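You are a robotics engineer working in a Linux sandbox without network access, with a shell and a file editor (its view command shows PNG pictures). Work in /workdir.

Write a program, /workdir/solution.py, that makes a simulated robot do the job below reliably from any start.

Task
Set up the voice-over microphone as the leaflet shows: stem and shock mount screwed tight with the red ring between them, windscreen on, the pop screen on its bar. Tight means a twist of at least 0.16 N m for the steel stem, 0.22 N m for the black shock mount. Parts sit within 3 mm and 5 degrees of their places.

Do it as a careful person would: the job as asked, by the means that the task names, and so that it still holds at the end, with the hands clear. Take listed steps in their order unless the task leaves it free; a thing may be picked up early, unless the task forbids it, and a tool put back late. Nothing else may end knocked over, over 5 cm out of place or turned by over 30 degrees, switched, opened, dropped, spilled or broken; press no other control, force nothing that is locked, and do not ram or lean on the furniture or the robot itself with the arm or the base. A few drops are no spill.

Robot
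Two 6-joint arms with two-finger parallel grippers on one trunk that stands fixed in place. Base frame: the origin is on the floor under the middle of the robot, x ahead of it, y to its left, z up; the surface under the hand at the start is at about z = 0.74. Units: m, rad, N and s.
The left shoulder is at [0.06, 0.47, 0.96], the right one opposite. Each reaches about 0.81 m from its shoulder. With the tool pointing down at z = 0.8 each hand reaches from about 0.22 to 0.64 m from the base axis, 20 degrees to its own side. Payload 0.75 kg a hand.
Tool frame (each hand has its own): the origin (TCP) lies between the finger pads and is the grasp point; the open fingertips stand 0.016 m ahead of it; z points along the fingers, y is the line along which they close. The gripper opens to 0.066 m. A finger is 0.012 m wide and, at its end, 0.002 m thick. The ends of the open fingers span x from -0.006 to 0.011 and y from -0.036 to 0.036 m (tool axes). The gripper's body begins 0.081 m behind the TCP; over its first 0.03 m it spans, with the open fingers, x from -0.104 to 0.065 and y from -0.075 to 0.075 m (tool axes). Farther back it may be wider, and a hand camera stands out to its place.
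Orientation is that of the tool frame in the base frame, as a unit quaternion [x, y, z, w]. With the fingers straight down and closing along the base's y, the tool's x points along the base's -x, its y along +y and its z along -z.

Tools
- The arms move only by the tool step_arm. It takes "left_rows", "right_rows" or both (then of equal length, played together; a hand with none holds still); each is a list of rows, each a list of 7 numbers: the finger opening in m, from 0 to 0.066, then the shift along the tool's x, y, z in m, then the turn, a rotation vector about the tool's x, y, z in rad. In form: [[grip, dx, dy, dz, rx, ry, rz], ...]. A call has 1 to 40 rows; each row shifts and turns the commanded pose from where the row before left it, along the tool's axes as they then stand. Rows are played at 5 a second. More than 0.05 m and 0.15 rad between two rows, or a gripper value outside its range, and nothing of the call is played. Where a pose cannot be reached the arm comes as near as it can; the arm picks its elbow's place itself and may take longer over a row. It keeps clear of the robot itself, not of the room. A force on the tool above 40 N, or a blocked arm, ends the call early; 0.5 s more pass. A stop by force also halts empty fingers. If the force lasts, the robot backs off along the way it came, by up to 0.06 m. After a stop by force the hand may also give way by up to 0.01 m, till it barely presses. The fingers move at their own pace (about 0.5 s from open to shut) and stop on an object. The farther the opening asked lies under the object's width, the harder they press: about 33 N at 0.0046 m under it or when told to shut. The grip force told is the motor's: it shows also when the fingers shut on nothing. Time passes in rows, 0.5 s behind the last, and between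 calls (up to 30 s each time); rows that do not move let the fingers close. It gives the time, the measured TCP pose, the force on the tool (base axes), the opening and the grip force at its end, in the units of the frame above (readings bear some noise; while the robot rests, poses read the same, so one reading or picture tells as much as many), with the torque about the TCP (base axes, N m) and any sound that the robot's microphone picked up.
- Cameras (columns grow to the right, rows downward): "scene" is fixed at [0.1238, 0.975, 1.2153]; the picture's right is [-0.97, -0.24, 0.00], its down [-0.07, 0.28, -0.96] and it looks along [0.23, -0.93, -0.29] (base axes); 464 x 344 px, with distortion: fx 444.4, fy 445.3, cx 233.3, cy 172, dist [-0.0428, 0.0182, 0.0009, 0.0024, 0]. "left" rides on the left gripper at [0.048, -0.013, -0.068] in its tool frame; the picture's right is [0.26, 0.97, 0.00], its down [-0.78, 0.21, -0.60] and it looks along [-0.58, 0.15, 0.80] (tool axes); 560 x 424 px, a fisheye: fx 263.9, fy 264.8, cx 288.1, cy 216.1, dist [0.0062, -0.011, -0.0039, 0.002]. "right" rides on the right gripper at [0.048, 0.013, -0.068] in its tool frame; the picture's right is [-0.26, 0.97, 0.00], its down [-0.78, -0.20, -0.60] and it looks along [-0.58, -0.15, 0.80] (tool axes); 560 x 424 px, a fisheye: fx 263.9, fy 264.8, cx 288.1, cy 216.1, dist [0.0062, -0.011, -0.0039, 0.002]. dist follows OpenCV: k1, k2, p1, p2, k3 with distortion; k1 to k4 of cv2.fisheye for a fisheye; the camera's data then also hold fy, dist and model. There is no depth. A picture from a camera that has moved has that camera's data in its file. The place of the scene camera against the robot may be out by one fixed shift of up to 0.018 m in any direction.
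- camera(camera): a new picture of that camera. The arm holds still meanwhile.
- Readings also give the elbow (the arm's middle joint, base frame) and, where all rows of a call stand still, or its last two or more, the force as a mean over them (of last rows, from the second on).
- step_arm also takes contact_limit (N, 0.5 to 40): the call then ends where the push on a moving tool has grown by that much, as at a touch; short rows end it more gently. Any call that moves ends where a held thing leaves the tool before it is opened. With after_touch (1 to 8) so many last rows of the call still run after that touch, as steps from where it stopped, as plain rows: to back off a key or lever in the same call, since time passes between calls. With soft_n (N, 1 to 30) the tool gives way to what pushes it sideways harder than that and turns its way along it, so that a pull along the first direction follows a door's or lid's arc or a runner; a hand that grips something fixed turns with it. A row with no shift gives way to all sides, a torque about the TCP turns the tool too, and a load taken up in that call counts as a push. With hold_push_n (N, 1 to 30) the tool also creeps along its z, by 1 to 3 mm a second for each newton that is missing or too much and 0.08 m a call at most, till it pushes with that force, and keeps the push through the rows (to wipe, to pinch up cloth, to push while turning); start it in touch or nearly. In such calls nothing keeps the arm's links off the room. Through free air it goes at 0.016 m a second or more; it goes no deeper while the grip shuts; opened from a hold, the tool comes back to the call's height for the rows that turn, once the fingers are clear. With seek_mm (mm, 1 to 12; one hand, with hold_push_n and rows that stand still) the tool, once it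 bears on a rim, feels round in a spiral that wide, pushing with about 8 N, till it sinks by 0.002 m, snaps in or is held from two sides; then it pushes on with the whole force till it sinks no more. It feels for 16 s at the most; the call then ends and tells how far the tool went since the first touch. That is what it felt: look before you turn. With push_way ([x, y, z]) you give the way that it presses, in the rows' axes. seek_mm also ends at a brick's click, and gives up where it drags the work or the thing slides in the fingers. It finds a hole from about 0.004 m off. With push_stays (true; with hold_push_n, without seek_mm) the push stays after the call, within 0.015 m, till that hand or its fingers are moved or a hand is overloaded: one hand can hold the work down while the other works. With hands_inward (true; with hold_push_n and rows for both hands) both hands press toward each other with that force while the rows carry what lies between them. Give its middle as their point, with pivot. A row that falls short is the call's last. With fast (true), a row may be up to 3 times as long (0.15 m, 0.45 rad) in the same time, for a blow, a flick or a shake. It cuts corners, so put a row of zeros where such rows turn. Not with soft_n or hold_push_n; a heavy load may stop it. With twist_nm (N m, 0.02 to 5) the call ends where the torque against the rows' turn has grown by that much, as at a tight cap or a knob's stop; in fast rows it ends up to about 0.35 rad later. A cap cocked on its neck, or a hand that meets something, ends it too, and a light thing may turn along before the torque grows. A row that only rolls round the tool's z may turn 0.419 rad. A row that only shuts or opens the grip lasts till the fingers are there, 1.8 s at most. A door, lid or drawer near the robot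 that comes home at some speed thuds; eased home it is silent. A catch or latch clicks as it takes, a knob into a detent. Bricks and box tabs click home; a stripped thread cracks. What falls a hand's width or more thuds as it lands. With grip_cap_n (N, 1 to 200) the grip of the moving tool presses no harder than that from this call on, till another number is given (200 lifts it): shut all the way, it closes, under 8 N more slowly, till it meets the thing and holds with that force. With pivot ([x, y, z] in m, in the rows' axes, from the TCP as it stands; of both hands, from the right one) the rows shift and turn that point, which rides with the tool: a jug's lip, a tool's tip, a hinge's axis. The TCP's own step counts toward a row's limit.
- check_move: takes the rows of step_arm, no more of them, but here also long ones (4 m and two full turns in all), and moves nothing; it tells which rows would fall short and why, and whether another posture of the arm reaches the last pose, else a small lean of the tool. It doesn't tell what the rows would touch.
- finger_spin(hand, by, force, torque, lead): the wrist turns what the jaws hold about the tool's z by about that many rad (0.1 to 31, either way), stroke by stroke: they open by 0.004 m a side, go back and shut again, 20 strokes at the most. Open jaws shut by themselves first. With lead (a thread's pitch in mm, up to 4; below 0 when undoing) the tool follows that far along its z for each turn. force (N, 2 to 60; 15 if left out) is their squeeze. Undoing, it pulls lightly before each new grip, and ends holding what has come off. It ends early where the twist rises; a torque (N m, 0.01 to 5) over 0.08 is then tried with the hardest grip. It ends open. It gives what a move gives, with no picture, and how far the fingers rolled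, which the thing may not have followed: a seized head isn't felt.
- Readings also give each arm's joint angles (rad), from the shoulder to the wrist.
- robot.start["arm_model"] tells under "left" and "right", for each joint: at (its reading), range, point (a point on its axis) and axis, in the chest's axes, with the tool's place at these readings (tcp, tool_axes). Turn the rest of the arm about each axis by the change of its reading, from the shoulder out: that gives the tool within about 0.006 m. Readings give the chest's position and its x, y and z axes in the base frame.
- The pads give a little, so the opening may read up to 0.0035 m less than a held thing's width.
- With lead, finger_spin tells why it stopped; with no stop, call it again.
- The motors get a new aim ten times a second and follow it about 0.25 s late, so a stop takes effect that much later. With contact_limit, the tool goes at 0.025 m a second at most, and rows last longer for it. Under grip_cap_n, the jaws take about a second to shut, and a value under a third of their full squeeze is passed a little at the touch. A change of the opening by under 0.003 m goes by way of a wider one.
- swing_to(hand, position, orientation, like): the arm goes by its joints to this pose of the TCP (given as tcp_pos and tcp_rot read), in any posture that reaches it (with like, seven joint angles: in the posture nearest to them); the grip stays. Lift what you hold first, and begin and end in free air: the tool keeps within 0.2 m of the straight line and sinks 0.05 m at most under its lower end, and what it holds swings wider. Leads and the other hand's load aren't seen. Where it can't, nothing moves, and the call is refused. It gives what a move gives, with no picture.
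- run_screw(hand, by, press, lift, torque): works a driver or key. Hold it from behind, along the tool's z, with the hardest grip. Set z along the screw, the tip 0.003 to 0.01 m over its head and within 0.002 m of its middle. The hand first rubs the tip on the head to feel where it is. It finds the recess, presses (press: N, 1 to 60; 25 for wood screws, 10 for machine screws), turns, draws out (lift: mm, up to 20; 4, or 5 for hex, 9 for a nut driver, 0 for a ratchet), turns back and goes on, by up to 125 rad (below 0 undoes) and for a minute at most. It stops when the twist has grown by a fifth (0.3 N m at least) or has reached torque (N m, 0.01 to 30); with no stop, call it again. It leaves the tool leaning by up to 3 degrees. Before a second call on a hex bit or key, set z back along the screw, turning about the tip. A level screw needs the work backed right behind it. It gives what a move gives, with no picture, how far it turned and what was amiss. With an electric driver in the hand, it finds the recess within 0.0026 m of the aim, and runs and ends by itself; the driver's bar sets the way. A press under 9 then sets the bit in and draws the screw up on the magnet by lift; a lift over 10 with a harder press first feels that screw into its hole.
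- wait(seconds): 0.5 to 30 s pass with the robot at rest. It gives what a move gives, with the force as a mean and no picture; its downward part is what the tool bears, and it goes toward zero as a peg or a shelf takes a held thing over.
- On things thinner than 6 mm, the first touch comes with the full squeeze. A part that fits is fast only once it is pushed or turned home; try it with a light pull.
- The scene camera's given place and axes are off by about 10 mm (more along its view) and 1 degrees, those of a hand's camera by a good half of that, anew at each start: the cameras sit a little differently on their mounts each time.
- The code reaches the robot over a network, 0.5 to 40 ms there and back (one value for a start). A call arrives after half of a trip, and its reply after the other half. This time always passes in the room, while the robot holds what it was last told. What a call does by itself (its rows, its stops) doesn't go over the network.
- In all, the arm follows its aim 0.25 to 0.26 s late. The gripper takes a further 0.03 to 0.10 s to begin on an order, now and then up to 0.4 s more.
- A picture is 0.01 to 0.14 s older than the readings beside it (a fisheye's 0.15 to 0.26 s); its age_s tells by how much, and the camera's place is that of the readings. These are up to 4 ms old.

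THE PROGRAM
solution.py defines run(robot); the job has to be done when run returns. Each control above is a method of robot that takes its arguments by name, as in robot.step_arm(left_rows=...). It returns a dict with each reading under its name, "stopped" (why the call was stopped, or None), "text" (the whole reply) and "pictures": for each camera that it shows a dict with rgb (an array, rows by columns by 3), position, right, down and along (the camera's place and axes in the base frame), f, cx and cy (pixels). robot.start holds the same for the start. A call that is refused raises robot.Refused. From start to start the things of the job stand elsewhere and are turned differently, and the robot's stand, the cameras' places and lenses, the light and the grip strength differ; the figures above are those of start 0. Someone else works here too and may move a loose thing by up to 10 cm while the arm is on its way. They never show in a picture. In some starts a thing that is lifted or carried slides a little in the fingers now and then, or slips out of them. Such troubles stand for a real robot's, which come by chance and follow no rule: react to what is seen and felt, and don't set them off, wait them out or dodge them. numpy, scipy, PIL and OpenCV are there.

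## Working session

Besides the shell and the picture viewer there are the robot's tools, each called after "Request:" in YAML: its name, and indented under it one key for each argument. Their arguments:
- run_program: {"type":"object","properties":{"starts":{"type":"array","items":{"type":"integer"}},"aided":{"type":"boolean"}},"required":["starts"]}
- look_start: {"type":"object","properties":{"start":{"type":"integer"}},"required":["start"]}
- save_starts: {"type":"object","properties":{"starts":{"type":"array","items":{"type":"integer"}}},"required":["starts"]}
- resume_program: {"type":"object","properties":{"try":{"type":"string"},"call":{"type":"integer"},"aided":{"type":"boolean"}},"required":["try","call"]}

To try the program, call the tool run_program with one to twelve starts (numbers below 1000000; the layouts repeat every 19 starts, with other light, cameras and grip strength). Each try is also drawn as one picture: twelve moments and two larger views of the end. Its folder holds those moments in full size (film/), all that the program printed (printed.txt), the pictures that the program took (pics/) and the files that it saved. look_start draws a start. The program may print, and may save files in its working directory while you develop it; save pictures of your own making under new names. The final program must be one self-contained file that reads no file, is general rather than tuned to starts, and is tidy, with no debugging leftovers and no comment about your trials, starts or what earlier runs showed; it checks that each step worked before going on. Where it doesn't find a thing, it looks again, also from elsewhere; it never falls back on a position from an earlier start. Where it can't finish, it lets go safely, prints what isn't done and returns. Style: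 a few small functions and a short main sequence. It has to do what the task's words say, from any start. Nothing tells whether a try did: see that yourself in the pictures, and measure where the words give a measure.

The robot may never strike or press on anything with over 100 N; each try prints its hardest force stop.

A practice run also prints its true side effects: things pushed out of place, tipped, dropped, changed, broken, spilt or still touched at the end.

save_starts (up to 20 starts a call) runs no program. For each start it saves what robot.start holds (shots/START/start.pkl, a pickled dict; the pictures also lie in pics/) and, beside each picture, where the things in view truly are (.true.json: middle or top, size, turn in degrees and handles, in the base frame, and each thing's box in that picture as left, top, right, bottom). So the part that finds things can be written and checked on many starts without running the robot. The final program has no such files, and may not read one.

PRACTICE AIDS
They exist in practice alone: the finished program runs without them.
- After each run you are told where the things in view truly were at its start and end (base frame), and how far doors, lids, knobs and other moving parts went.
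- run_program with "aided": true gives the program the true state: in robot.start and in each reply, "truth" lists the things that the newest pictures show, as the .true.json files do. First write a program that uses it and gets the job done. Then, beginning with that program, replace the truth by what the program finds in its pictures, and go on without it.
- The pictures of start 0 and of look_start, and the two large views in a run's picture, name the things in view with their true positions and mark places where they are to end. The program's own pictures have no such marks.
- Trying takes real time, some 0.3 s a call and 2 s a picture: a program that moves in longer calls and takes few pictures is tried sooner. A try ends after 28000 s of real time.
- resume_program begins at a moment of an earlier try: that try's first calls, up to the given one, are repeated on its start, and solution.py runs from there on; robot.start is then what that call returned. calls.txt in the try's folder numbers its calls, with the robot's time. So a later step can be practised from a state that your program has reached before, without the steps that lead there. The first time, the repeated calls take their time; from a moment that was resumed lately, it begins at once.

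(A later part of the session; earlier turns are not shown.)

```bash
cd /workdir; cat src/e_plan.py src/f_skills.py src/z_main.py
```

```text
# ---------------------------------------------------------------- ways

# The gripper behind its fingers, as balls (x, y, z, radius) in the tool's frame.
BODY = np.array([[55, 13, -78, 20], [55, -13, -78, 20], [-85, 0, -117, 32], [-45, 0, -125, 25],
                 *([0, y, -97, 23] for y in range(-54, 55, 18)), *([0, 0, z, 40] for z in range(-210, -129, 27))]) / 1000
TILTS = range(0, 61, 10)


def fingers(width):
    """Both fingers as balls."""
    balls = []
    for z in np.r_[0.015, 0.010, 0.004, np.arange(-0.004, -0.08, -0.011)]:
        x0, x1, y0, y1 = (np.interp(-z, -FINGER_SLICES[:, 4], c) for c in FINGER_SLICES.T[:4])
        r, y = (y1 - y0) / 2, (y0 + y1 + width) / 2
        balls.append(grid(np.linspace(x0 + r, x1 - r, 3), [y, -y], [z], [r]))
    return np.vstack(balls)


def clearance(poses, balls, solids):
    points, radii = at(np.array(poses), balls[:, :3]).reshape(-1, 3), np.tile(balls[:, 3], len(poses))
    return min((solid.distance(points) - radii).min() for solid in solids)


def squeeze(room, wanted):
    """A cost that is nil with the wanted room and grows steeply toward none."""
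    return np.sum(np.maximum(wanted / np.maximum(room, wanted / 1000) - 1, 0))


def strain(hand, T):
    """How near a pose brings the arm to being stretched, to a straight wrist or to a joint's end."""
    q = hand.calibration.joints(T)
    return squeeze(np.r_[q[2] - 0.5, 3 - q[2], 2.95 - abs(q[[3, 5]]), q[4] - 0.12, 2.15 - q[4]], 0.4) + abs(q[5]) / 4


def crowding(bench, hand, poses, part):
    """How near the open hand comes to things in these poses, where it is to handle a part."""
    others = bench.solids(part) + [LEAFLET, ROBOT_STAND.moved(hand.calibration.base)]
    close, balls = part.solids + FLOORS, fingers(opening(part))
    return (squeeze(clearance(poses, BODY, others + close), 0.02) + squeeze(clearance(poses, balls, others), 0.008)
            + squeeze(clearance(poses[:1], balls, close), 0.0005))


def grasp(part, heading, tilt):
    """The tool's pose in a part's frame."""
    return shift(z=part.height) @ stance(heading, tilt) @ shift(z=part.deeper) @ inv(PAD)


def opening(part):
    return min(np.mean(part.widths) + 0.02, OPEN)


def behind(T):
    """The pose from which the open hand goes in to a grasp, and to which it withdraws."""
    return shift(z=0.015) @ T @ shift(z=-0.025)


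def grip_pose(part, grip):
    """The tool's pose on a part, raised a little if the fingertips would touch what the part lies on."""
    T = part.place @ grip
    return shift(z=np.clip(0.0006 - clearance([T], fingers(opening(part)), FLOORS), 0, 0.0055)) @ T


def grasp_cost(bench, hand, part, grip):
    T = part.place @ grip
    cost = max(strain(hand, T), strain(hand, shift(z=0.07) @ T)) + (180 - lean(T)) / 60 + 5 * abs(T[2, 1])
    if cost > 50 or lean(T) < 85:
        return np.inf
    T = grip_pose(part, grip)
    return cost + crowding(bench, hand, [T] + [shift(z=0.025 * i) @ behind(T) for i in range(7)], part)


def grasps(bench, part, place, tilts):
    """The costs of the grasps that a part allows at a place, by hand, heading and tilt."""
    part, headings = replace(part, place=place), range(-180, 180, 15 if part.round else 90)
    costs = {(hand, *angles): grasp_cost(bench, hand, part, grasp(part, *angles))
             for hand, *angles in itertools.product(bench.hands, headings, tilts)}
    return {option: cost for option, cost in costs.items() if cost < 50}


def transfers(part, place, take, put):
    """The ways to move a part with one grasp: cost, hand, grasp, and the part's place turned to suit that grasp."""
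    return [(take[hand, a, tilt] + put[hand, b, tilt] + abs(a - b) / 200 * (lean(place) < 20),
             hand, grasp(part, b, tilt), place @ turn("z", np.radians(a - b)))
            for hand, a, tilt in take for b in (range(-180, 180, 15) if part.round else [a]) if (hand, b, tilt) in put]


def plan_grasp(bench, part):
    """The hand and the grasp that take a part to its seat, also one that has fallen over."""
    places, tilts = [part.place], TILTS
    if lean(part.place) > 20:
        flips = "xyz" if part.reversible else "" if part.round else "z"
        places += [part.place @ part.middle @ turn(axis, np.pi) @ inv(part.middle) for axis in flips]
        tilts = range(0, 91, 10)
    put = grasps(bench, part, part.seat, tilts)
    options = [way for place in places for way in transfers(part, place, grasps(bench, part, place, tilts), put)]
    if not options:
        raise Failed(f"no hand can get at the {part.name}")
    cost, hand, grip, part.place = min(options, key=lambda option: option[0])
    dbg('plan', part.name, round(cost, 2), hand.side, [round(180 - lean(grip)), round(np.degrees(np.arctan2(-grip[0, 1], grip[1, 1]))), round(180 - lean(part.place @ grip))])
    return hand, grip


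def travel(bench, hand, goal):
    """Goes up, across at the least height that is clear, and down to the goal."""
    start, balls = hand.tool, np.vstack([BODY, fingers(hand.width)])
    if hand.load:
        corners = at(hand.hold, hand.load.points[::4])
        balls = np.vstack([balls, np.c_[corners, np.zeros(len(corners))]])
    solids, ways = bench.solids(hand.load) + [BOARD, LEAFLET], []
    for level in min(start[2, 3], goal[2, 3]) + np.arange(0, 0.36, 0.02):
        A, B = (shift(z=max(level - T[2, 3], 0)) @ T for T in (start, goal))
        a, b = hand.calibration.joints(A), hand.calibration.joints(B)
        n = int(max(length((B - A)[:3, 3]) / 0.024, abs(b - a).max() / 0.1)) + 2
        way = [pose(hand.calibration.tool(q)[:3, :3], p)
               for q, p in zip(np.linspace(a, b, n), np.linspace(A[:3, 3], B[:3, 3], n))]
        cost = squeeze(clearance(way, balls, solids), 0.025) + min(max(strain(hand, T) for T in way) / 20, 5)
        ways.append((cost + 3 * level, way))
        if cost == 0:
            break
    cost, way = min(ways, key=lambda option: option[0])
    dbg('travel', hand.side, round(cost, 2), mm(way[0])[:3], mm(way[-1])[:3], mm(goal)[:3])
    if cost > 10:
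        raise Failed(f"the {hand.side} hand's way is blocked")
    hand.move(*way, goal, learn=0.4)


# ---------------------------------------------------------------- skills

def resting(hand):
    """Where a hand waits, in the base frame."""
    return shift(0.36, 0.45 * hand.outward, 1.08) @ stance(-15 * hand.outward, 0)


def parked(hand):
    return length((hand.reading - resting(hand))[:3, 3]) < 0.06


def park(bench, hand):
    if not parked(hand):
        travel(bench, hand, hand.calibration.base @ resting(hand))


def bring(bench, hand, goal):
    """Sends the other hand aside and this one to the goal."""
    park(bench, next(other for other in bench.hands if other is not hand))
    travel(bench, hand, goal)


def wake(bench, hand):
    """Finds a hand's camera on its fingers, and the board under the hand, from one place or another."""
    told = hand.mount
    for x, y, heading in ((0.38, 0.14, -25), (0.4, 0.19, -5), (0.3, 0.08, -50), (0.45, 0.22, -40)):
        with contextlib.suppress(Failed):
            hand.move(shift(x, y * hand.outward - 0.04, 0.28) @ stance(heading * hand.outward, -5), learn=0.3)
            views, widths = [], []
            for width in (0.045, OPEN):
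                hand.set_grip(width)
                views.append(hand.picture())
                widths.append(hand.width)
            hand.mount = find_mount(views, widths, told)
            views[1].mask_fingers(hand.mount, hand.width)
            hand.calibration = Calibration(hand.chain, *find_board(hand, views[1]))
            if bench.look(hand).sure:
                return
        hand.calibration = Calibration(hand.chain, 0, 0, 0)
    raise Failed("the parts board is not found")


def viewpoint(bench, hand, x, y, heading, tilt):
    """A free pose within easy reach, near the wanted one, from which a hand looks at a spot."""
    options = []
    for swing, more, height in itertools.product((-30, 0, 30), (0, 10, 20, 30), (0.22, 0.28, 0.34)):
        T = shift(x, y) @ stance(heading + swing, tilt + more) @ shift(z=-height / np.cos(np.radians(tilt + more)))
        room = clearance([T], np.vstack([BODY, fingers(OPEN)]), bench.solids() + [LEAFLET])
        options.append((strain(hand, T) + squeeze(room, 0.04) + abs(swing) / 60 + more / 30 + 8 * height, T))
    return min(options, key=lambda option: option[0])[1]


def survey(bench):
    """Looks over the board from several sides, each time from others, and finds all parts that are not fitted yet."""
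    views = []
    for hand in bench.hands:
        hand.grip = OPEN
        for sight in ([-0.05, 0.14, -10, 0], [0.03, 0.16, 25, 10], [-0.03, 0.1, -70, 20]):
            x, y, heading, tilt = sight + bench.random.uniform(-1, 1, 4) * [0.02, 0.03, 15, 0]
            bring(bench, hand, viewpoint(bench, hand, x, y * hand.outward, heading * hand.outward, tilt))
            views.append(bench.look(hand))
    for part in bench.parts[::-1]:
        if not part.seated:
            part.lose()
            part.place = locate(bench, views, part)
            dbg('found', part.name, None if part.place is None else mm(part.place), truth(None, part.name))


def home_in(hand, via, goal, tolerance, tip=np.eye(4), tries=6):
    """Repeats the same short way to the goal until the tip comes to rest within the tolerance."""
    for _ in range(tries):
        hand.move(via, goal, step=0.007, learn=0.55)
        miss = ((hand.tool - goal) @ tip)[:3, 3]
        dbg('home', (miss * 1e3).round(1), np.degrees(untwist(hand.tool @ inv(goal))[3:]).round(1))
        if length(miss * [1, 1, 0.6]) < tolerance:
            return True
    return False


def pick(bench, hand, part, grip):
    hand.grip = opening(part)
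    bring(bench, hand, shift(z=0.03) @ behind(grip_pose(part, grip)))
    bench.confirm(hand, part, 4)
    hand.move(behind(grip_pose(part, grip)), step=0.007)
    bench.confirm(hand, part, 1)
    for _ in range(4):
        arrived = home_in(hand, behind(grip_pose(part, grip)), grip_pose(part, grip), 0.0015, tries=1)
        bench.confirm(hand, part, 1)
        if arrived:
            break
    st(hand, 'at', part)
    hand.shut(part)
    hand.load, hand.hold, hand.origin = part, inv(hand.tool) @ part.place, part.place
    bench.look(hand); st(hand, 'shut', part)
    hand.move(shift(z=0.04) @ hand.tool, step=0.006, learn=0.7)
    bench.look(hand); st(hand, 'lifted', part)


def over(hand, rise, aside=(0, 0), cant=(0, 0)):
    """The tool's pose that holds its load so far above its seat, upright or with its top canted aside."""
    return shift(*aside, rise) @ hand.load.seat @ twist([0, 0, 0, -cant[1], cant[0], 0]) @ inv(hand.hold)


def rise(hand):
    return (hand.tool @ hand.hold)[2, 3] - hand.load.seat[2, 3]


def enter(hand, aside):
    """Lowers the load on its seat's mouth and slides it lightly about; True if it sank in.

    A part with square edges is canted, so that one corner finds the opening first.
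    """
    part, way = hand.load, np.array([1, -hand.outward])
    if part.round:
        cant, slide = (0, 0), [0.0003 * max(i - 2, 0) * np.array([np.cos(i), np.sin(i)]) for i in range(14)]
    else:
        cant, end = (0.07 * way, 0.0035) if part.name == "bar" else (-0.1 * way, 0.009)
        slide = way * np.vstack([np.linspace([-0.0025, -0.004], [end, end], 9), [0, 0]])
    home_in(hand, *(over(hand, part.depth + z, aside + slide[0], cant) for z in (0.02, 0.004)), 0.0015, hand.hold, 3)
    for spot in slide:
        hand.move(over(hand, min(rise(hand), part.depth + 0.001) - 0.0035, aside + spot, cant), step=0.0025)
        dbg('  slide', mm(inv(part.seat) @ shift(z=-part.depth) @ hand.tool @ hand.hold)[:3], hand.reply[hand.side + '_force'])
        if rise(hand) < part.depth - (0.003 if part.thread else 0.004):
            return True
    return False


def feed(hand):
    """Lowers the load step by step until it bears."""
    reach = 0.004
    while reach < 0.007 and rise(hand) > -0.006:
        before = rise(hand)
        hand.move(over(hand, before - reach), step=0.003, angle=0.03)
        dbg('  feed', mm(inv(hand.load.seat) @ hand.tool @ hand.hold)[:3], hand.reply[hand.side + '_force'])
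        reach = 0.004 if rise(hand) < before - 0.0015 else reach + 0.002


def settle(hand):
    """Takes the push off a load that bears, and brings it back to the middle of its seat's play."""
    bottom = rise(hand)
    if not hand.load.thread:
        home_in(hand, over(hand, bottom + 0.006), over(hand, bottom + 0.0005), 0.0012, hand.hold, 4)


def insert(bench, hand):
    part = hand.load
    bring(bench, hand, over(hand, part.depth + 0.025))
    for aside in np.array([[0, 0], [0, 0], [-2, 0], [2, 0], [0, -2], [0, 2], [0, 0]]) / 1000:
        bench.look(hand); st(hand, 'over', part)
        if enter(hand, aside):
            feed(hand)
            bench.look(hand); st(hand, 'fed', part)
            if rise(hand) < part.thread + 0.003:
                return settle(hand)
        hand.move(shift(z=part.depth + 0.025 - rise(hand)) @ hand.tool, step=0.005, learn=0.5)
    raise Failed(f"the {part.name} does not go into its seat")


def release(hand, width):
    hand.load = None
    hand.move(hand.tool)
    hand.set_grip(width)
    hand.move(behind(hand.tool), step=0.008)


def put_back(bench, hand):
    """Sets a hand's load down where it was taken from."""
    part, hand.load = hand.load, replace(hand.load, seat=hand.origin)
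    part.place = hand.origin
    travel(bench, hand, over(hand, part.depth + 0.025))
    enter(hand, np.zeros(2))
    feed(hand)


def clear_hands(bench):
    """Lets go and takes both hands back to where they wait, as far as that works."""
    for hand in sorted(bench.hands, key=parked):
        with contextlib.suppress(Failed):
            if hand.load:
                put_back(bench, hand)
        with contextlib.suppress(Failed):
            if not parked(hand):
                release(hand, max(hand.grip, hand.width + 0.02 * (hand.grip == 0)))
                hand.move(shift(z=max(0.2 - hand.tool[2, 3], 0)) @ hand.tool, learn=0.5)
        with contextlib.suppress(Failed):
            park(bench, hand)


def inspect(bench, hand, part):
    """Makes sure that a part that was let go stands on its seat, and gives its height above it."""
    guess = shift(z=np.clip(part.place[2, 3] - part.seat[2, 3], 0, part.thread)) @ part.seat
    spreads = [[0.3, 0.3, 1.5, 2, 2, 0]] if part.thread else [[1, 1, 1.5, 8, 8, 20], [4, 4, 3, 40, 40, 20]]
    fit = bench.best_fit(bench.look(hand), part, [(guess, spread) for spread in spreads])
    part.place = fit.place
    st(hand, 'gap', part)
    if fit.share < 0.55 or not part.on_seat:
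        raise Failed(f"the {part.name} is not seen on its seat")
    return part.place[2, 3] - part.seat[2, 3]


def plan_strokes(bench, part):
    """The hand that screws a part down, and the poses of its clockwise stroke."""
    options = []
    for hand, tilt in itertools.product(bench.hands, TILTS):
        poses = [part.seat @ shift(z=part.knurl) @ stance(heading, tilt) @ inv(PAD) for heading in range(-135, 136, 15)]
        costs = [strain(hand, T) + crowding(bench, hand, [T, behind(T)], part) for T in poses]
        options += [(max(costs[i:j + 1]) + tilt / 60 + 8 / (j - i), hand, poses[i:j + 1][::-1])
                    for j in range(len(costs)) for i in range(max(j - 10, 0), j)]
    cost, hand, arc = min(options, key=lambda option: option[0])
    dbg('strokes', round(cost, 2), hand.side, len(arc), 180 - lean(arc[0]), mm(arc[0]))
    return hand, arc


def torque(hand, part):
    """The torque on the hand about a part's axis."""
    lever = (hand.tool - part.seat)[:3, 3]
    return (hand.reply[hand.side + "_wrist_torque"] + np.cross(lever, hand.reply[hand.side + "_force"]))[2]


def feel_stroke(hand, part, arc):
    """Turns along the arc in small steps and yields the torque after each."""
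    for T in [T for A, B in zip(arc, arc[1:]) for T in between(A, B, 1, 0.07)]:
        hand.move(T, onward=True)
        yield torque(hand, part)


def snug(hand, part, arc, idle):
    """Turns until the part resists with its torque for a long way or with far more; False if it does not."""
    felt = [0] * 10
    for twisted, friction in zip(feel_stroke(hand, part, arc), idle):
        felt.append(twisted - friction)
        dbg('  snug', round(felt[-1], 2), truth(hand, part.name))
        if felt[-1] > 0.45 or np.mean(felt[-10:]) > part.torque:
            return True
    return False


def tighten(bench, part):
    """Screws a part down stroke by stroke, until it lies on its seat and has proved tight twice."""
    hand, arc = plan_strokes(bench, part)
    hand.grip = opening(part)
    bring(bench, hand, behind(arc[0]))
    left, firm = inspect(bench, hand, part), 0
    hand.move(shift(z=left) @ arc[0], step=0.007, learn=0.4)
    idle = list(feel_stroke(hand, part, [shift(z=left) @ T for T in arc]))
    for _ in range(40):
        way = [shift(z=max(left, 0)) @ T for T in arc]
        reached = np.argmin([length(untwist(inv(T) @ hand.tool)) for T in way])
        hand.move(*way[reached::-1], step=0.007, angle=0.14, learn=0.4)
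        dbg('miss', ((hand.tool - way[0])[:3, 3] * 1e3).round(1))
        if length((hand.tool - way[0])[:3, 3]) > 0.0025:
            home_in(hand, way[1], way[0], 0.002)
        hand.shut(part)
        if left > 0.001:
            hand.move(*way[1:], angle=0.14)
        else:
            firm = firm + 1 if snug(hand, part, way, idle) else 0
            dbg('firm', firm, truth(hand, 'stem'), truth(hand, 'foot'))
        hand.move(hand.tool)
        hand.set_grip(opening(part))
        bench.doubt_foot()
        left = inspect(bench, hand, part)
        if firm == 2:
            return hand.move(behind(hand.tool), step=0.008)
    raise Failed(f"the {part.name} does not come tight")


# ---------------------------------------------------------------- the job

def assemble(bench, part):
    """Fits one part. After any trouble it clears the hands, looks again and starts over."""
    for attempt in range(6):
        try:
            if attempt or any(other.place is None for other in bench.parts):
                survey(bench)
            if part.place is None:
                raise Failed(f"the {part.name} is not found")
            if not part.on_seat:
                hand, grip = plan_grasp(bench, part)
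                pick(bench, hand, part, grip)
                insert(bench, hand)
                release(hand, opening(part))
                bench.doubt_foot()
                inspect(bench, hand, part)
            if part.thread:
                tighten(bench, part)
            part.place, part.seated = part.seat, True
            return print(f"The {part.name} is fitted.")
        except Failed as trouble:
            dbg('FAILED', trouble)
            print(f"Trouble: {trouble}.")
            clear_hands(bench)
    raise Failed(f"the {part.name} could not be fitted")


def run(robot):
    bench = Bench(robot)
    try:
        for hand in bench.hands:
            hand.swing(resting(hand))
        for hand in bench.hands:
            wake(bench, hand)
            park(bench, hand)
        for part in bench.parts:
            assemble(bench, part)
    except (Failed, robot.Refused) as trouble:
        print(f"Giving up: {trouble}.")
    clear_hands(bench)
    missing = [part.name for part in bench.parts if not part.seated]
    print("Not done: " + ", ".join(missing) + "." if missing else "The microphone is set up.")
```

```bash
cd /workdir; diff -r keep/src23 src | grep -v '^Only' | head -600
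```

```text
diff -r keep/src23/a_geom.py src/a_geom.py
88c88
<     its rim and hides nothing.
---
>     its rim and hides nothing. A rod may bear a rounded cap that is `dome` high.
91c91
<     def __init__(self, width, z0, z1, marks="tbs", T=np.eye(4), gap=2.0, hole=False):
---
>     def __init__(self, width, z0, z1, marks="tbs", T=np.eye(4), gap=2.0, hole=False, dome=0):
95c95
<         self.marks, self.T, self.gap, self.hole = marks, T, gap / 1000, hole
---
>         self.marks, self.T, self.gap, self.hole, self.dome = marks, T, gap / 1000, hole, dome / 1000
108a109,110
>             if self.dome:
>                 rows.append(self.skyline(eye, np.c_[c, s, 0 * a]))
118a121,128
>     def skyline(self, eye, outward):
>         """Where the line of sight grazes the cap."""
>         core = (self.hi[0] - self.dome) * outward + self.hi * [0, 0, 1]
>         sight = unit(core - eye)
>         normal = unit(np.cross(sight, np.cross(outward, [0, 0, 1])))
>         normal *= np.sign((normal * outward).sum(1))[:, None]
>         return np.c_[core + self.dome * normal, np.cross(normal, sight)][normal[:, 2] > 0]
> 
152a163
> TABLE = Solid((2000, 2000), -50, -9)
156a168
> FLOORS = [TABLE, BOARD, FOOT[0]]
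173a186,188
>     deeper: float = 0.0     # how much farther than usual the fingers reach past it
>     lying: tuple = ((0, 90),)   # the turns about x and y, in degrees, in which it lies when it has fallen over
>     reversible: bool = False
174a190
>     last_seen: np.ndarray = None
180a197,204
>     @functools.cached_property
>     def points(self):
>         return np.vstack([solid.edges(np.array([1, 0, 0]))[:, :3] for solid in self.shape])
> 
>     @property
>     def middle(self):
>         return shift(z=self.points[:, 2].max() / 2)
> 
185,186c209,210
<         off = ((self.place - self.seat) @ shift(z=self.height))[:3, 3]
<         return length(off[:2]) < 0.0025 and -0.0025 < off[2] < self.thread + 0.0025 and lean(self.place) < 3
---
>         off = ((self.place - self.seat) @ self.middle)[:3, 3]
>         return length(off[:2]) < 0.0022 and -0.0025 < off[2] < self.thread + 0.0025 and lean(self.place) < 3
191a216,219
>     def lose(self):
>         if self.place is not None:
>             self.place, self.last_seen = None, self.place
> 
200c228
<              "red", (0.038,), 0.012, STUD @ shift(z=0.080), 0.021),
---
>              "red", (0.038,), 0.012, STUD @ shift(z=0.080), 0.021, reversible=True),
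203,207c231,236
<              "dark", (0.060,), 0.040, STUD @ shift(z=0.092), 0.009, thread=0.0045, torque=0.22, knurl=0.04),
<         Part("microphone", [Solid(31.9, 0, 88), Solid(31.7, 88, 125, "s"), Solid(26, 125, 130, "")],
<              "any", (0.032,), 0.062, STUD @ shift(z=0.112), 0.022),
<         Part("windscreen", [Solid(49.6, 0, 44, "bs"), Solid(44, 44, 53, ""), Solid(30, 53, 58, "")],
<              "blue", (0.050,), 0.028, STUD @ shift(z=0.206), 0.036),
---
>              "dark", (0.060,), 0.029, STUD @ shift(z=0.092), 0.009, thread=0.0045, torque=0.22, knurl=0.04,
>              deeper=0.013, lying=((0, 60), (0, 180))),
>         Part("microphone", [Solid(31.9, 0, 88.5), Solid(31.7, 88.5, 124, "s", dome=6), Solid(22, 124, 129, "")],
>              "any", (0.032,), 0.072, STUD @ shift(z=0.112), 0.022),
>         Part("windscreen", [Solid(49.6, 0, 40.5, "bs", dome=17.5), Solid(37, 40, 53, "")],
>              "blue", (0.050,), 0.024, STUD @ shift(z=0.206), 0.036),
209c238
<              "any", (0.006, 0.012), 0.082, SOCKET @ shift(z=0.006), 0.022),
---
>              "any", (0.006, 0.012), 0.082, SOCKET @ shift(z=0.006), 0.022, lying=((0, 90), (90, 0)), reversible=True),
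diff -r keep/src23/b_vision.py src/b_vision.py
67,68c67,68
<         """How strongly each pixel has a kind of colour, from 0 to 1."""
<         r, g, b = np.moveaxis(cv2.GaussianBlur(self.rgb, (0, 0), 0.8), 2, 0)
---
>         """How strongly each pixel has a kind of colour, from 0 to 1; for "any", its brightness and its warmth."""
>         r, g, b = np.dsplit(cv2.GaussianBlur(self.rgb, (0, 0), 0.8), 3)
70,73c70,74
<         value = {"wood": lambda: ((r - b) / total - 0.04) * 12, "red": lambda: ((r - g) / total - 0.12) * 8,
<                  "blue": lambda: ((b - r) / total - 0.08) * 8, "dark": lambda: (360 - total) / 160,
<                  "any": lambda: np.log(total / 40) / 3}[name]()
<         return np.clip(value, 0, 1)
---
>         warmth = (r - b) / total
>         if name == "any":
>             return np.dstack([2.2 * np.log(total), 17 * warmth])
>         return np.clip({"wood": (warmth - 0.04) * 12, "blue": (-warmth - 0.08) * 8, "dark": (360 - total) / 160,
>                         "red": ((r - g) / total - 0.12) * 8}[name], 0, 1)
76,77c77,81
< def scan(view, image, E, poses, width, full):
<     """For each candidate pose, the share of the edges across which the image changes by `full`."""
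---
> def scan(view, colour, E, poses, width):
>     """For each candidate pose, the share of the edges across which a colour changes within `width` pixels."""
>     def change(px, way):
>         return length(view.lookup(view.tint(colour), px + width * way) - view.lookup(view.tint(colour), px - width * way))
> 
81c85
<         change = abs(view.lookup(image, px + width * normal) - view.lookup(image, px - width * normal))
---
>         clutter = 2 * change(px, normal[..., ::-1] * [1, -1]) if colour == "any" else 0
83c87
<         scores.append((np.minimum(change / full, 1) * seen).sum(1) / (seen.sum(1) + 0.25 * len(E) + 1))
---
>         scores.append((np.clip(2 * (change(px, normal) - clutter), 0, 1) * seen).sum(1) / (seen.sum(1) + len(E) / 4 + 1))
92c96,97
<     much of it lies on edges in the end, and `info` how firmly the picture fixes u.
---
>     much of it lies on edges in the end, `merit` also how well, and `info` how firmly the picture
>     fixes u.
99c104
<         self.share, self.score, self.count, self.info = 0.0, 0.0, 0, np.zeros((len(self.u),) * 2)
---
>         self.share, self.merit, self.count, self.info = 0.0, 0.0, 0, np.zeros((len(self.u),) * 2)
125,127c130,131
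<         scores = w.sum(1) - 0.5 * length(self.u + du) ** 2
<         best = scores.argmax()
<         self.u, self.info, self.score, self.count = self.u + du[best], info[best], scores[best], len(E)
---
>         best = np.argmax(w.sum(1) - 0.5 * length(self.u + du) ** 2)
>         self.u, self.info, self.count = self.u + du[best], info[best], len(E)
129a134
>         self.merit = self.share + (w[best].sum() - 0.5 * self.u @ self.u) / (len(E) + 10)
148,149c153
<     score = sum(scan(view, view.tint("dark"), finger_outline(width)[::3], poses, 4, 0.5)
<                 for view, width in zip(views, widths))
---
>     score = sum(scan(view, "dark", finger_outline(width)[::3], poses, 4) for view, width in zip(views, widths))
diff -r keep/src23/c_arm.py src/c_arm.py
148c148
<                 part.place = None
---
>                 part.lose()
181c181
<         return min(part.widths) - 0.004 - 0.002 * part.round < self.width < max(part.widths) + 0.003
---
>         return min(part.widths) - 0.004 - 0.004 * part.round < self.width < max(part.widths) + 0.003
diff -r keep/src23/d_bench.py src/d_bench.py
13c13
<     score = sum(scan(view, view.tint(colour), outline(solids, np.array([0, 0, 1.0]))[::5], poses, 9, 0.6)
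---
>     score = sum(scan(view, colour, outline(solids, np.array([0, 0, 1.0]))[::5], poses, 9)
25,26c25,27
<     def solids(self, *without):
<         return FOOT + HOLDERS + [s for part in self.parts if part not in without for s in part.solids]
---
>     def solids(self, without=None):
>         parts = [part for part in self.parts if not without or part.name != without.name]
>         return FOOT + HOLDERS + [solid for part in parts for solid in part.solids]
46c47
<         if foot.count > 100 and foot.share < 0.5:
---
>         if foot.count > 100 and foot.share < 0.35:
55,64c56,60
<         """The load's pose in the fingers, in which it may have crept, slid or swung."""
<         spreads = ([0.3, 0.3, 0.3, 4, 7, 4], [3, 0.4, 3, 12, 70, 12], [8, 0.5, 8, 30, 250, 30])
<         fits = [self.fit(view, hand.load, hand.tool @ hand.hold, np.array(spread) / 1000, hand.tool @ PINCH)
<                 for spread in spreads]
<         dbg('  fit hold', [(round(f.score, 1), mm(f.place)) for f in fits])
<         best = fits[0]
<         for fit in fits[1:]:
<             if fit.share > 0.6 and fit.score > best.score + 5:
<                 best = fit
<         return inv(hand.tool) @ best.place
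---
>         """The load's pose in the fingers, in which it may have crept, swung or slid down."""
>         place, slid = hand.tool @ hand.hold, [3, 0.4, 3, 12, 70, 12]
>         trials = [(place, spread) for spread in ([0.3, 0.3, 0.3, 4, 7, 4], slid, [8, 1, 8, 30, 250, 30])]
>         trials += [(shift(z=z) @ place, slid) for z in (-0.007, -0.014, -0.021, -0.028, 0.007)]
>         return inv(hand.tool) @ self.best_fit(view, hand.load, trials, hand.tool @ PINCH).place
67,68c63,65
<         """Makes sure that a loose part still stands where it was seen, and places it more exactly."""
<         fit = self.fit(self.look(hand), part, part.place, [doubt, doubt, 0.0002, 0, 0, 0 if part.round else 10 * doubt])
---
>         """Makes sure that a loose part is still within some mm of where it was seen, and places it more exactly."""
>         trials = [(part.place, spread) for spread in ([doubt, doubt, 0.2, 0, 0, 10 * doubt], [4, 4, 1, 40, 40, 60])]
>         fit = self.best_fit(self.look(hand), part, trials)
74,75c71,72
<         """Fits a part near a place, from which it may be off by `spread` in the axes of `frame`."""
<         frame = place if frame is None else frame
---
>         """Fits a part near a place, from which it may be off by `spread` (mm, mrad) about its middle or a frame."""
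>         frame = pose(p=(place @ part.middle)[:3, 3]) if frame is None else frame
78,79c75,76
<                   np.diag(spread)[:, np.array(spread) > 0])
<         fit.place = frame @ fit.change @ inv(frame) @ place
---
>                   np.diag(spread)[:, np.array(spread) > 0] / 1000)
>         fit.frame, fit.place = frame, frame @ fit.change @ inv(frame) @ place
81a79,89
>     def best_fit(self, view, part, trials, frame=None):
>         """Tries places and spreads in turn; a later one has to fit clearly better."""
>         best = None
>         for count, (place, spread) in enumerate(trials):
>             fit = self.fit(view, part, place, spread, frame)
>             if not best or (fit.share > 0.6 and fit.merit > best.merit + 0.07):
>                 best = fit
>             if count >= 2 and best.share > 0.93:
>                 break
>         return best
> 
84,88c92,94
<     """The height of what lies under these spots: foot, board or table."""
<     heights = np.full(len(spots), BOARD.lo[2])
<     for solid in (BOARD, FOOT[0]):
<         heights[(abs(spots) < solid.hi[:2]).all(1)] = solid.hi[2]
<     return heights
---
>     """The height of what lies under these spots."""
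>     return np.max([np.where((abs(spots) < solid.hi[:2]).all(1), solid.hi[2], -1) for solid in FLOORS], axis=0)
> 
89a96,103
> def rests(part, leans, step):
>     """The poses in which a part rests on level ground with its middle over the origin, a step of degrees apart."""
>     for about_x, about_y in leans:
>         tipped = turn("x", np.radians(about_x)) @ turn("y", np.radians(about_y))
>         reach = 180 if abs(tipped[2, 2]) < 0.9 else 0 if part.round else 90
>         for yaw in range(-reach, reach + 1, step):
>             T = turn("z", np.radians(yaw)) @ tipped @ inv(part.middle)
>             yield shift(z=-at(T, part.points)[:, 2].min()) @ T
91,92c105,107
< def likely_places(bench, views, part, rests):
<     """The free places on and beside the board at which the views look most like the part."""
---
> 
> def likely_places(bench, views, part, colour, tiles, leans):
>     """The free places, within squares of 8 cm, at which the views look most like the part."""
94c109
<     for corner, rest in itertools.product(grid(np.arange(-0.2, 0.12, 0.08), np.arange(-0.32, 0.33, 0.08)), rests):
---
>     for corner, rest in itertools.product(tiles, rests(part, leans, 6 if len(leans) > 1 else 15)):
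102c117
<             score += scan(view, view.tint(part.colour), E[::1 + len(E) // 40], inv(view.camera) @ poses, 3, 0.5)
---
>             score += scan(view, colour, E[::1 + len(E) // 40], inv(view.camera) @ poses, 2.7)
105c120
<         scores.append(score * (room > 0.011))
---
>         scores.append(score * (room > 0.005))
107c122
<     for _ in range(16):
---
>     for _ in range(8 + 8 * len(leans)):
112a128,137
> def guesses(bench, views, part):
>     """Groups of places to try: where the part was or is kept, standing anywhere, or fallen near where it was."""
>     holder = {"microphone": MIC_HOLDER, "bar": BAR_HOLDER}.get(part.name)
>     yield [T for T in (part.last_seen, holder) if T is not None]
>     yield likely_places(bench, views, part, part.colour, 0.08 * grid(range(-2, 2), range(-4, 5)) - [0.04, 0], [(0, 0)])
>     if part.last_seen is not None:
>         tiles = 0.08 * grid(range(-2, 2), range(-2, 2)) + part.last_seen[:2, 3]
>         yield likely_places(bench, views, part, "any", tiles, [(0, 0), *part.lying])
> 
> 
120c145
<         place = place @ pooled([fit for fit in fits if fit.share > share - 0.15])
---
>         place = fits[0].frame @ pooled([fit for fit in fits if fit.share > share - 0.15]) @ inv(fits[0].frame) @ place
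126,136c151,160
<     """A part's place in the views: where it last was, in a holder, or anywhere else. None if it is not seen."""
<     spin = 0 if part.round else 0.1
<     upright, free = [0.004, 0.004, 0, 0, 0, spin], [0.004, 0.004, 0.004, 0.04, 0.04, spin]
<     known = [] if part.place is None else [(part.place, free if part.place[2, 3] > 0.004 else upright)]
<     known += [(holder, upright) for name, holder in (("microphone", MIC_HOLDER), ("bar", BAR_HOLDER)) if name == part.name]
<     rests = [turn("z", a) for a in ([0] if part.round else np.radians(np.arange(-75, 91, 15)))]
<     others = ((place, upright) for place in likely_places(bench, views, part, rests))
<     best = (0.6, None)
<     for place, spread in itertools.chain(known, others):
<         best = max(best, match(bench, views, part, place, spread), key=lambda found: found[0])
<         if best[0] > 0.78:
---
>     """A part's place in the views, level or propped on something. None if it is not seen."""
>     best, found = 0.6, None
>     for places in guesses(bench, views, part):
>         for guess, propped in itertools.product(places, (0, 1)):
>             share, place = match(bench, views, part, guess, [5, 5, 8 * propped, 100 * propped, 100 * propped, 100])
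>             if share - 0.06 * propped > best:
>                 best, found = share - 0.06 * propped, place
>             if best > 0.88 and lean(found) < 20:
>                 break
>         if best > 0.78:
138c162
<     return best[1]
---
>     return found
diff -r keep/src23/e_plan.py src/e_plan.py
6c6
< HEADINGS, TILTS = range(-135, 136, 15), range(0, 61, 10)
---
> TILTS = range(0, 61, 10)
35,36c35,36
< def crowding(bench, hand, poses, width, part):
<     """How near the hand comes to things in these poses, where it is to handle a part."""
---
> def crowding(bench, hand, poses, part):
>     """How near the open hand comes to things in these poses, where it is to handle a part."""
38,39c38,40
<     return (squeeze(clearance(poses, BODY, others + part.solids + [BOARD]), 0.02)
<             + squeeze(clearance(poses, fingers(width), others), 0.008))
---
>     close, balls = part.solids + FLOORS, fingers(opening(part))
>     return (squeeze(clearance(poses, BODY, others + close), 0.02) + squeeze(clearance(poses, balls, others), 0.008)
>             + squeeze(clearance(poses[:1], balls, close), 0.0005))
42c43
< def grasp(part, heading, tilt, height=None):
---
> def grasp(part, heading, tilt):
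44c45
<     return shift(z=height or part.height) @ stance(heading, tilt) @ inv(PAD)
---
>     return shift(z=part.height) @ stance(heading, tilt) @ shift(z=part.deeper) @ inv(PAD)
56,63c57,84
< def grasp_cost(bench, hand, part, place, heading, tilt):
<     T = place @ grasp(part, heading, tilt)
<     cost = max(strain(hand, T), strain(hand, shift(z=0.07) @ T)) + tilt / 60
<     if cost < 100:
<         known, part.place = part.place, place
<         cost += crowding(bench, hand, [T] + [shift(z=0.025 * i) @ behind(T) for i in range(7)], opening(part), part)
<         part.place = known
<     return cost
---
> def grip_pose(part, grip):
>     """The tool's pose on a part, raised a little if the fingertips would touch what the part lies on."""
>     T = part.place @ grip
>     return shift(z=np.clip(0.0006 - clearance([T], fingers(opening(part)), FLOORS), 0, 0.0055)) @ T
> 
> 
> def grasp_cost(bench, hand, part, grip):
>     T = part.place @ grip
>     cost = max(strain(hand, T), strain(hand, shift(z=0.07) @ T)) + (180 - lean(T)) / 60 + 5 * abs(T[2, 1])
>     if cost > 50 or lean(T) < 85:
>         return np.inf
>     T = grip_pose(part, grip)
>     return cost + crowding(bench, hand, [T] + [shift(z=0.025 * i) @ behind(T) for i in range(7)], part)
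> 
> 
> def grasps(bench, part, place, tilts):
>     """The costs of the grasps that a part allows at a place, by hand, heading and tilt."""
>     part, headings = replace(part, place=place), range(-180, 180, 15 if part.round else 90)
>     costs = {(hand, *angles): grasp_cost(bench, hand, part, grasp(part, *angles))
>              for hand, *angles in itertools.product(bench.hands, headings, tilts)}
>     return {option: cost for option, cost in costs.items() if cost < 50}
> 
> 
> def transfers(part, place, take, put):
>     """The ways to move a part with one grasp: cost, hand, grasp, and the part's place turned to suit that grasp."""
>     return [(take[hand, a, tilt] + put[hand, b, tilt] + abs(a - b) / 200 * (lean(place) < 20),
>              hand, grasp(part, b, tilt), place @ turn("z", np.radians(a - b)))
>             for hand, a, tilt in take for b in (range(-180, 180, 15) if part.round else [a]) if (hand, b, tilt) in put]
67,77c88,96
<     """The hand for a part, its tilt, and its headings on the part where it lies and on its seat."""
<     options = []
<     for hand, tilt in itertools.product(bench.hands, TILTS):
<         headings = HEADINGS if part.round else (-90, 90) if part.name == "pop screen" else (-90, 0, 90)
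<         take, put = ({h: grasp_cost(bench, hand, part, place, h, tilt) for h in headings}
<                      for place in (part.place, part.seat))
<         options += [(take[a] + put[b] + abs(a - b) / 200, hand, tilt, a, b)
<                     for a in headings for b in headings if part.round or a == b]
<     cost, *plan = min(options, key=lambda option: option[0])
<     dbg('plan', part.name, round(cost, 2), plan[0].side, plan[1:])
<     if cost > 100:
---
>     """The hand and the grasp that take a part to its seat, also one that has fallen over."""
>     places, tilts = [part.place], TILTS
>     if lean(part.place) > 20:
>         flips = "xyz" if part.reversible else "" if part.round else "z"
>         places += [part.place @ part.middle @ turn(axis, np.pi) @ inv(part.middle) for axis in flips]
>         tilts = range(0, 91, 10)
>     put = grasps(bench, part, part.seat, tilts)
>     options = [way for place in places for way in transfers(part, place, grasps(bench, part, place, tilts), put)]
>     if not options:
79c98,100
<     return plan
---
>     cost, hand, grip, part.place = min(options, key=lambda option: option[0])
>     dbg('plan', part.name, round(cost, 2), hand.side, [round(180 - lean(grip)), round(np.degrees(np.arctan2(-grip[0, 1], grip[1, 1]))), round(180 - lean(part.place @ grip))])
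>     return hand, grip
86c107
<         corners = np.vstack([s.edges(np.ones(3))[::4, :3] for s in placed(hand.load.shape, hand.hold)])
---
>         corners = at(hand.hold, hand.load.points[::4])
diff -r keep/src23/f_skills.py src/f_skills.py
63a64
>             part.lose()
79,80c80
< def pick(bench, hand, part, heading, tilt):
<     hold = grasp(part, heading, tilt)
---
> def pick(bench, hand, part, grip):
82,85c82,85
<     bring(bench, hand, shift(z=0.03) @ behind(part.place @ hold))
<     bench.confirm(hand, part, 0.004)
<     hand.move(behind(part.place @ hold), step=0.007)
<     bench.confirm(hand, part, 0.001)
---
>     bring(bench, hand, shift(z=0.03) @ behind(grip_pose(part, grip)))
>     bench.confirm(hand, part, 4)
>     hand.move(behind(grip_pose(part, grip)), step=0.007)
>     bench.confirm(hand, part, 1)
87,88c87,88
<         arrived = home_in(hand, behind(part.place @ hold), part.place @ hold, 0.0015, tries=1)
<         bench.confirm(hand, part, 0.001)
---
>         arrived = home_in(hand, behind(grip_pose(part, grip)), grip_pose(part, grip), 0.0015, tries=1)
>         bench.confirm(hand, part, 1)
99c99
< def over(hand, heading, rise, aside=(0, 0), cant=(0, 0)):
---
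> def over(hand, rise, aside=(0, 0), cant=(0, 0)):
101,103c101
<     T = inv(hand.hold)
<     spin = np.radians(heading) - np.arctan2(-T[0, 1], T[1, 1]) if hand.load.round else 0
<     return hand.load.seat @ twist([*aside, rise, -cant[1], cant[0], 0]) @ turn("z", spin) @ T
---
>     return shift(*aside, rise) @ hand.load.seat @ twist([0, 0, 0, -cant[1], cant[0], 0]) @ inv(hand.hold)
110c108
< def enter(hand, heading, aside):
---
> def enter(hand, aside):
121c119
<     home_in(hand, *(over(hand, heading, part.depth + z, aside + slide[0], cant) for z in (0.02, 0.004)), 0.0015, hand.hold, 3)
---
>     home_in(hand, *(over(hand, part.depth + z, aside + slide[0], cant) for z in (0.02, 0.004)), 0.0015, hand.hold, 3)
123c121
<         hand.move(over(hand, heading, min(rise(hand), part.depth + 0.001) - 0.0035, aside + spot, cant), step=0.0025)
---
>         hand.move(over(hand, min(rise(hand), part.depth + 0.001) - 0.0035, aside + spot, cant), step=0.0025)
130c128
< def feed(hand, heading):
---
> def feed(hand):
135c133
<         hand.move(over(hand, heading, before - reach), step=0.003, angle=0.03)
---
>         hand.move(over(hand, before - reach), step=0.003, angle=0.03)
140c138
< def settle(hand, heading):
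---
> def settle(hand):
144c142
<         home_in(hand, over(hand, heading, bottom + 0.006), over(hand, heading, bottom + 0.0005), 0.0012, hand.hold, 4)
---
>         home_in(hand, over(hand, bottom + 0.006), over(hand, bottom + 0.0005), 0.0012, hand.hold, 4)
147c145
< def insert(bench, hand, heading):
---
> def insert(bench, hand):
149c147
<     bring(bench, hand, over(hand, heading, part.depth + 0.025))
---
>     bring(bench, hand, over(hand, part.depth + 0.025))
152,153c150,151
<         if enter(hand, heading, aside):
<             feed(hand, heading)
---
>         if enter(hand, aside):
>             feed(hand)
156c154
<                 return settle(hand, heading)
---
>                 return settle(hand)
170,176c168
<     part = hand.load
<     hand.load = replace(part, seat=hand.origin)
<     heading = np.degrees(np.arctan2(-hand.tool[0, 1], hand.tool[1, 1]))
<     part.place = None
<     travel(bench, hand, over(hand, heading, part.depth + 0.025))
<     enter(hand, heading, np.zeros(2))
<     feed(hand, heading)
---
>     part, hand.load = hand.load, replace(hand.load, seat=hand.origin)
177a170,172
>     travel(bench, hand, over(hand, part.depth + 0.025))
>     enter(hand, np.zeros(2))
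>     feed(hand)
197,198c192,193
<     play = 0.0003 if part.thread else 0.001
<     fit = bench.fit(bench.look(hand), part, guess, [play, play, 0.0015, 8 * play, 8 * play, 0 if part.round else 0.02])
---
>     spreads = [[0.3, 0.3, 1.5, 2, 2, 0]] if part.thread else [[1, 1, 1.5, 8, 8, 20], [4, 4, 3, 40, 40, 20]]
>     fit = bench.best_fit(bench.look(hand), part, [(guess, spread) for spread in spreads])
210,211c205,206
<         poses = [part.seat @ grasp(part, heading, tilt, part.knurl) for heading in HEADINGS]
<         costs = [strain(hand, T) + crowding(bench, hand, [T, behind(T)], opening(part), part) for T in poses]
---
>         poses = [part.seat @ shift(z=part.knurl) @ stance(heading, tilt) @ inv(PAD) for heading in range(-135, 136, 15)]
>         costs = [strain(hand, T) + crowding(bench, hand, [T, behind(T)], part) for T in poses]
diff -r keep/src23/z_main.py src/z_main.py
12,14c12,14
<                 hand, tilt, take, put = plan_grasp(bench, part)
<                 pick(bench, hand, part, take, tilt)
<                 insert(bench, hand, put)
---
>                 hand, grip = plan_grasp(bench, part)
>                 pick(bench, hand, part, grip)
>                 insert(bench, hand)
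```

```bash
cd /workdir; cat dev/hooks.py; cat mk.sh final.sh; cat dev/d.sh dev/e.sh; grep -n "plan bar" runs/024_start200/dbg.txt; wc -l runs/024_start200/dbg.txt
```

```text
# ---- dev hooks
import pickle as _pk, traceback as _tb, sys as _sys, time as _time
np.set_printoptions(linewidth=200, suppress=True)
_LOG = {'calls': [], 'fits': [], 'npic': 0}
_OUT = open('dbg.txt', 'w')
def dbg(*a):
    print(f"[{len(_LOG['calls'])} p{_LOG['npic']-1} {_LOG.get('t', 0):.0f}s]", *a, file=_OUT, flush=True)
class _Proxy:
    def __init__(s, r): s._r = r; s.start = r.start; s.Refused = r.Refused
    def __getattr__(s, n):
        def f(**kw):
            r = getattr(s._r, n)(**kw)
            _LOG['npic'] += len(r.get('pictures', {})); _LOG['t'] = r.get('time_s', _LOG.get('t', 0))
            _LOG['calls'].append((n, kw, {k: v for k, v in r.items() if k != 'pictures'}))
            TRUE.update({t['name']: t for t in r.get('truth', [])})
            extra = [l for l in r['text'].split('\n') if not l.startswith(('time_s', 'left_', 'right_', 'chest', 'taken', 'stops so far')) and 'joints allow' not in l]
            if extra: dbg('  <<', n, ' | '.join(extra)[:400])
            return r
        return f
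_fit0 = Fit.__init__
def _fit(self, view, edges, guess, spread, *a, **k):
    _fit0(self, view, edges, guess, spread, *a, **k)
    if 'match' in (_sys._getframe(2).f_code.co_name, _sys._getframe(3).f_code.co_name): return
    T = guess @ self.change; fr = _sys._getframe(1); tag = fr.f_code.co_name + ':' + getattr(fr.f_locals.get('part'), 'name', '')
    _LOG['fits'].append(dict(pic=getattr(view, 'idx', -1), tag=tag, T=T, E=edges(inv(T)[:3, 3]).astype(np.float32), guess=guess, spread=spread, share=self.share, free=np.packbits(view.free)))
    dbg(f'  fit {tag} share {self.share:.2f} n {self.count} |u| {length(self.u):.1f} d', (spread @ self.u * 1e3).round(1))
Fit.__init__ = _fit
_view0 = View.__init__
def _view(self, *a):
    _view0(self, *a); self.idx = _LOG['npic'] - 1
View.__init__ = _view
def mm(T): return np.r_[(T[:3, 3] * 1e3).round(2), np.degrees(untwist(T)[3:]).round(2)]
_run0 = run
def run(robot):
    try:
        _run0(_Proxy(robot))
    except BaseException:
        dbg(_tb.format_exc()); raise
    finally:
        dbg('cpu', _time.process_time()); _pk.dump(_LOG, open('log.pkl', 'wb'))
#!/bin/bash
# mk.sh [main file] : dev build with hooks
cd /workdir; cat src/[a-y]_*.py dev/common.py ${1:-src/z_main.py} dev/hooks.py > solution.py; python3 -m py_compile solution.py
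#!/bin/bash
cd /workdir; cat src/[a-z]_*.py | grep -vE "^\s*(dbg|st)\(" | sed -E "s/; st\(.*$//" > solution.py; python3 -m py_compile solution.py; grep -nE "dbg|truth|\bst\(|\bmm\(" solution.py; wc -l solution.py
#!/bin/bash
# d.sh RUNDIRGLOB pattern : compact dbg lines
grep -v "  fit" /workdir/runs/$1/dbg.txt | grep -E "${2:-.}" | sed -E "s/  */ /g; s/ 0\. 0\. 0\. \]/]/; s/, /,/g; s/\[ /[/g" | cut -c1-${3:-230}
#!/bin/bash
# e.sh RUN n : the n lines before the first failure
grep -m1 -B${2:-8} -A${3:-0} "FAILED" /workdir/runs/$1/dbg.txt | grep -v "fit correct" | sed -E "s/  */ /g; s/ 0\. 0\. 0\. \]/]/; s/, /,/g; s/\[ /[/g; s/ F \[[^]]*\] \[[^]]*\]//" | cut -c1-200
775:[678 p94 774s] plan bar 2.14 right [40, 0, 40]
1084:[834 p114 971s] plan bar 2.14 right [40, 0, 36]
1791 runs/024_start200/dbg.txt
```

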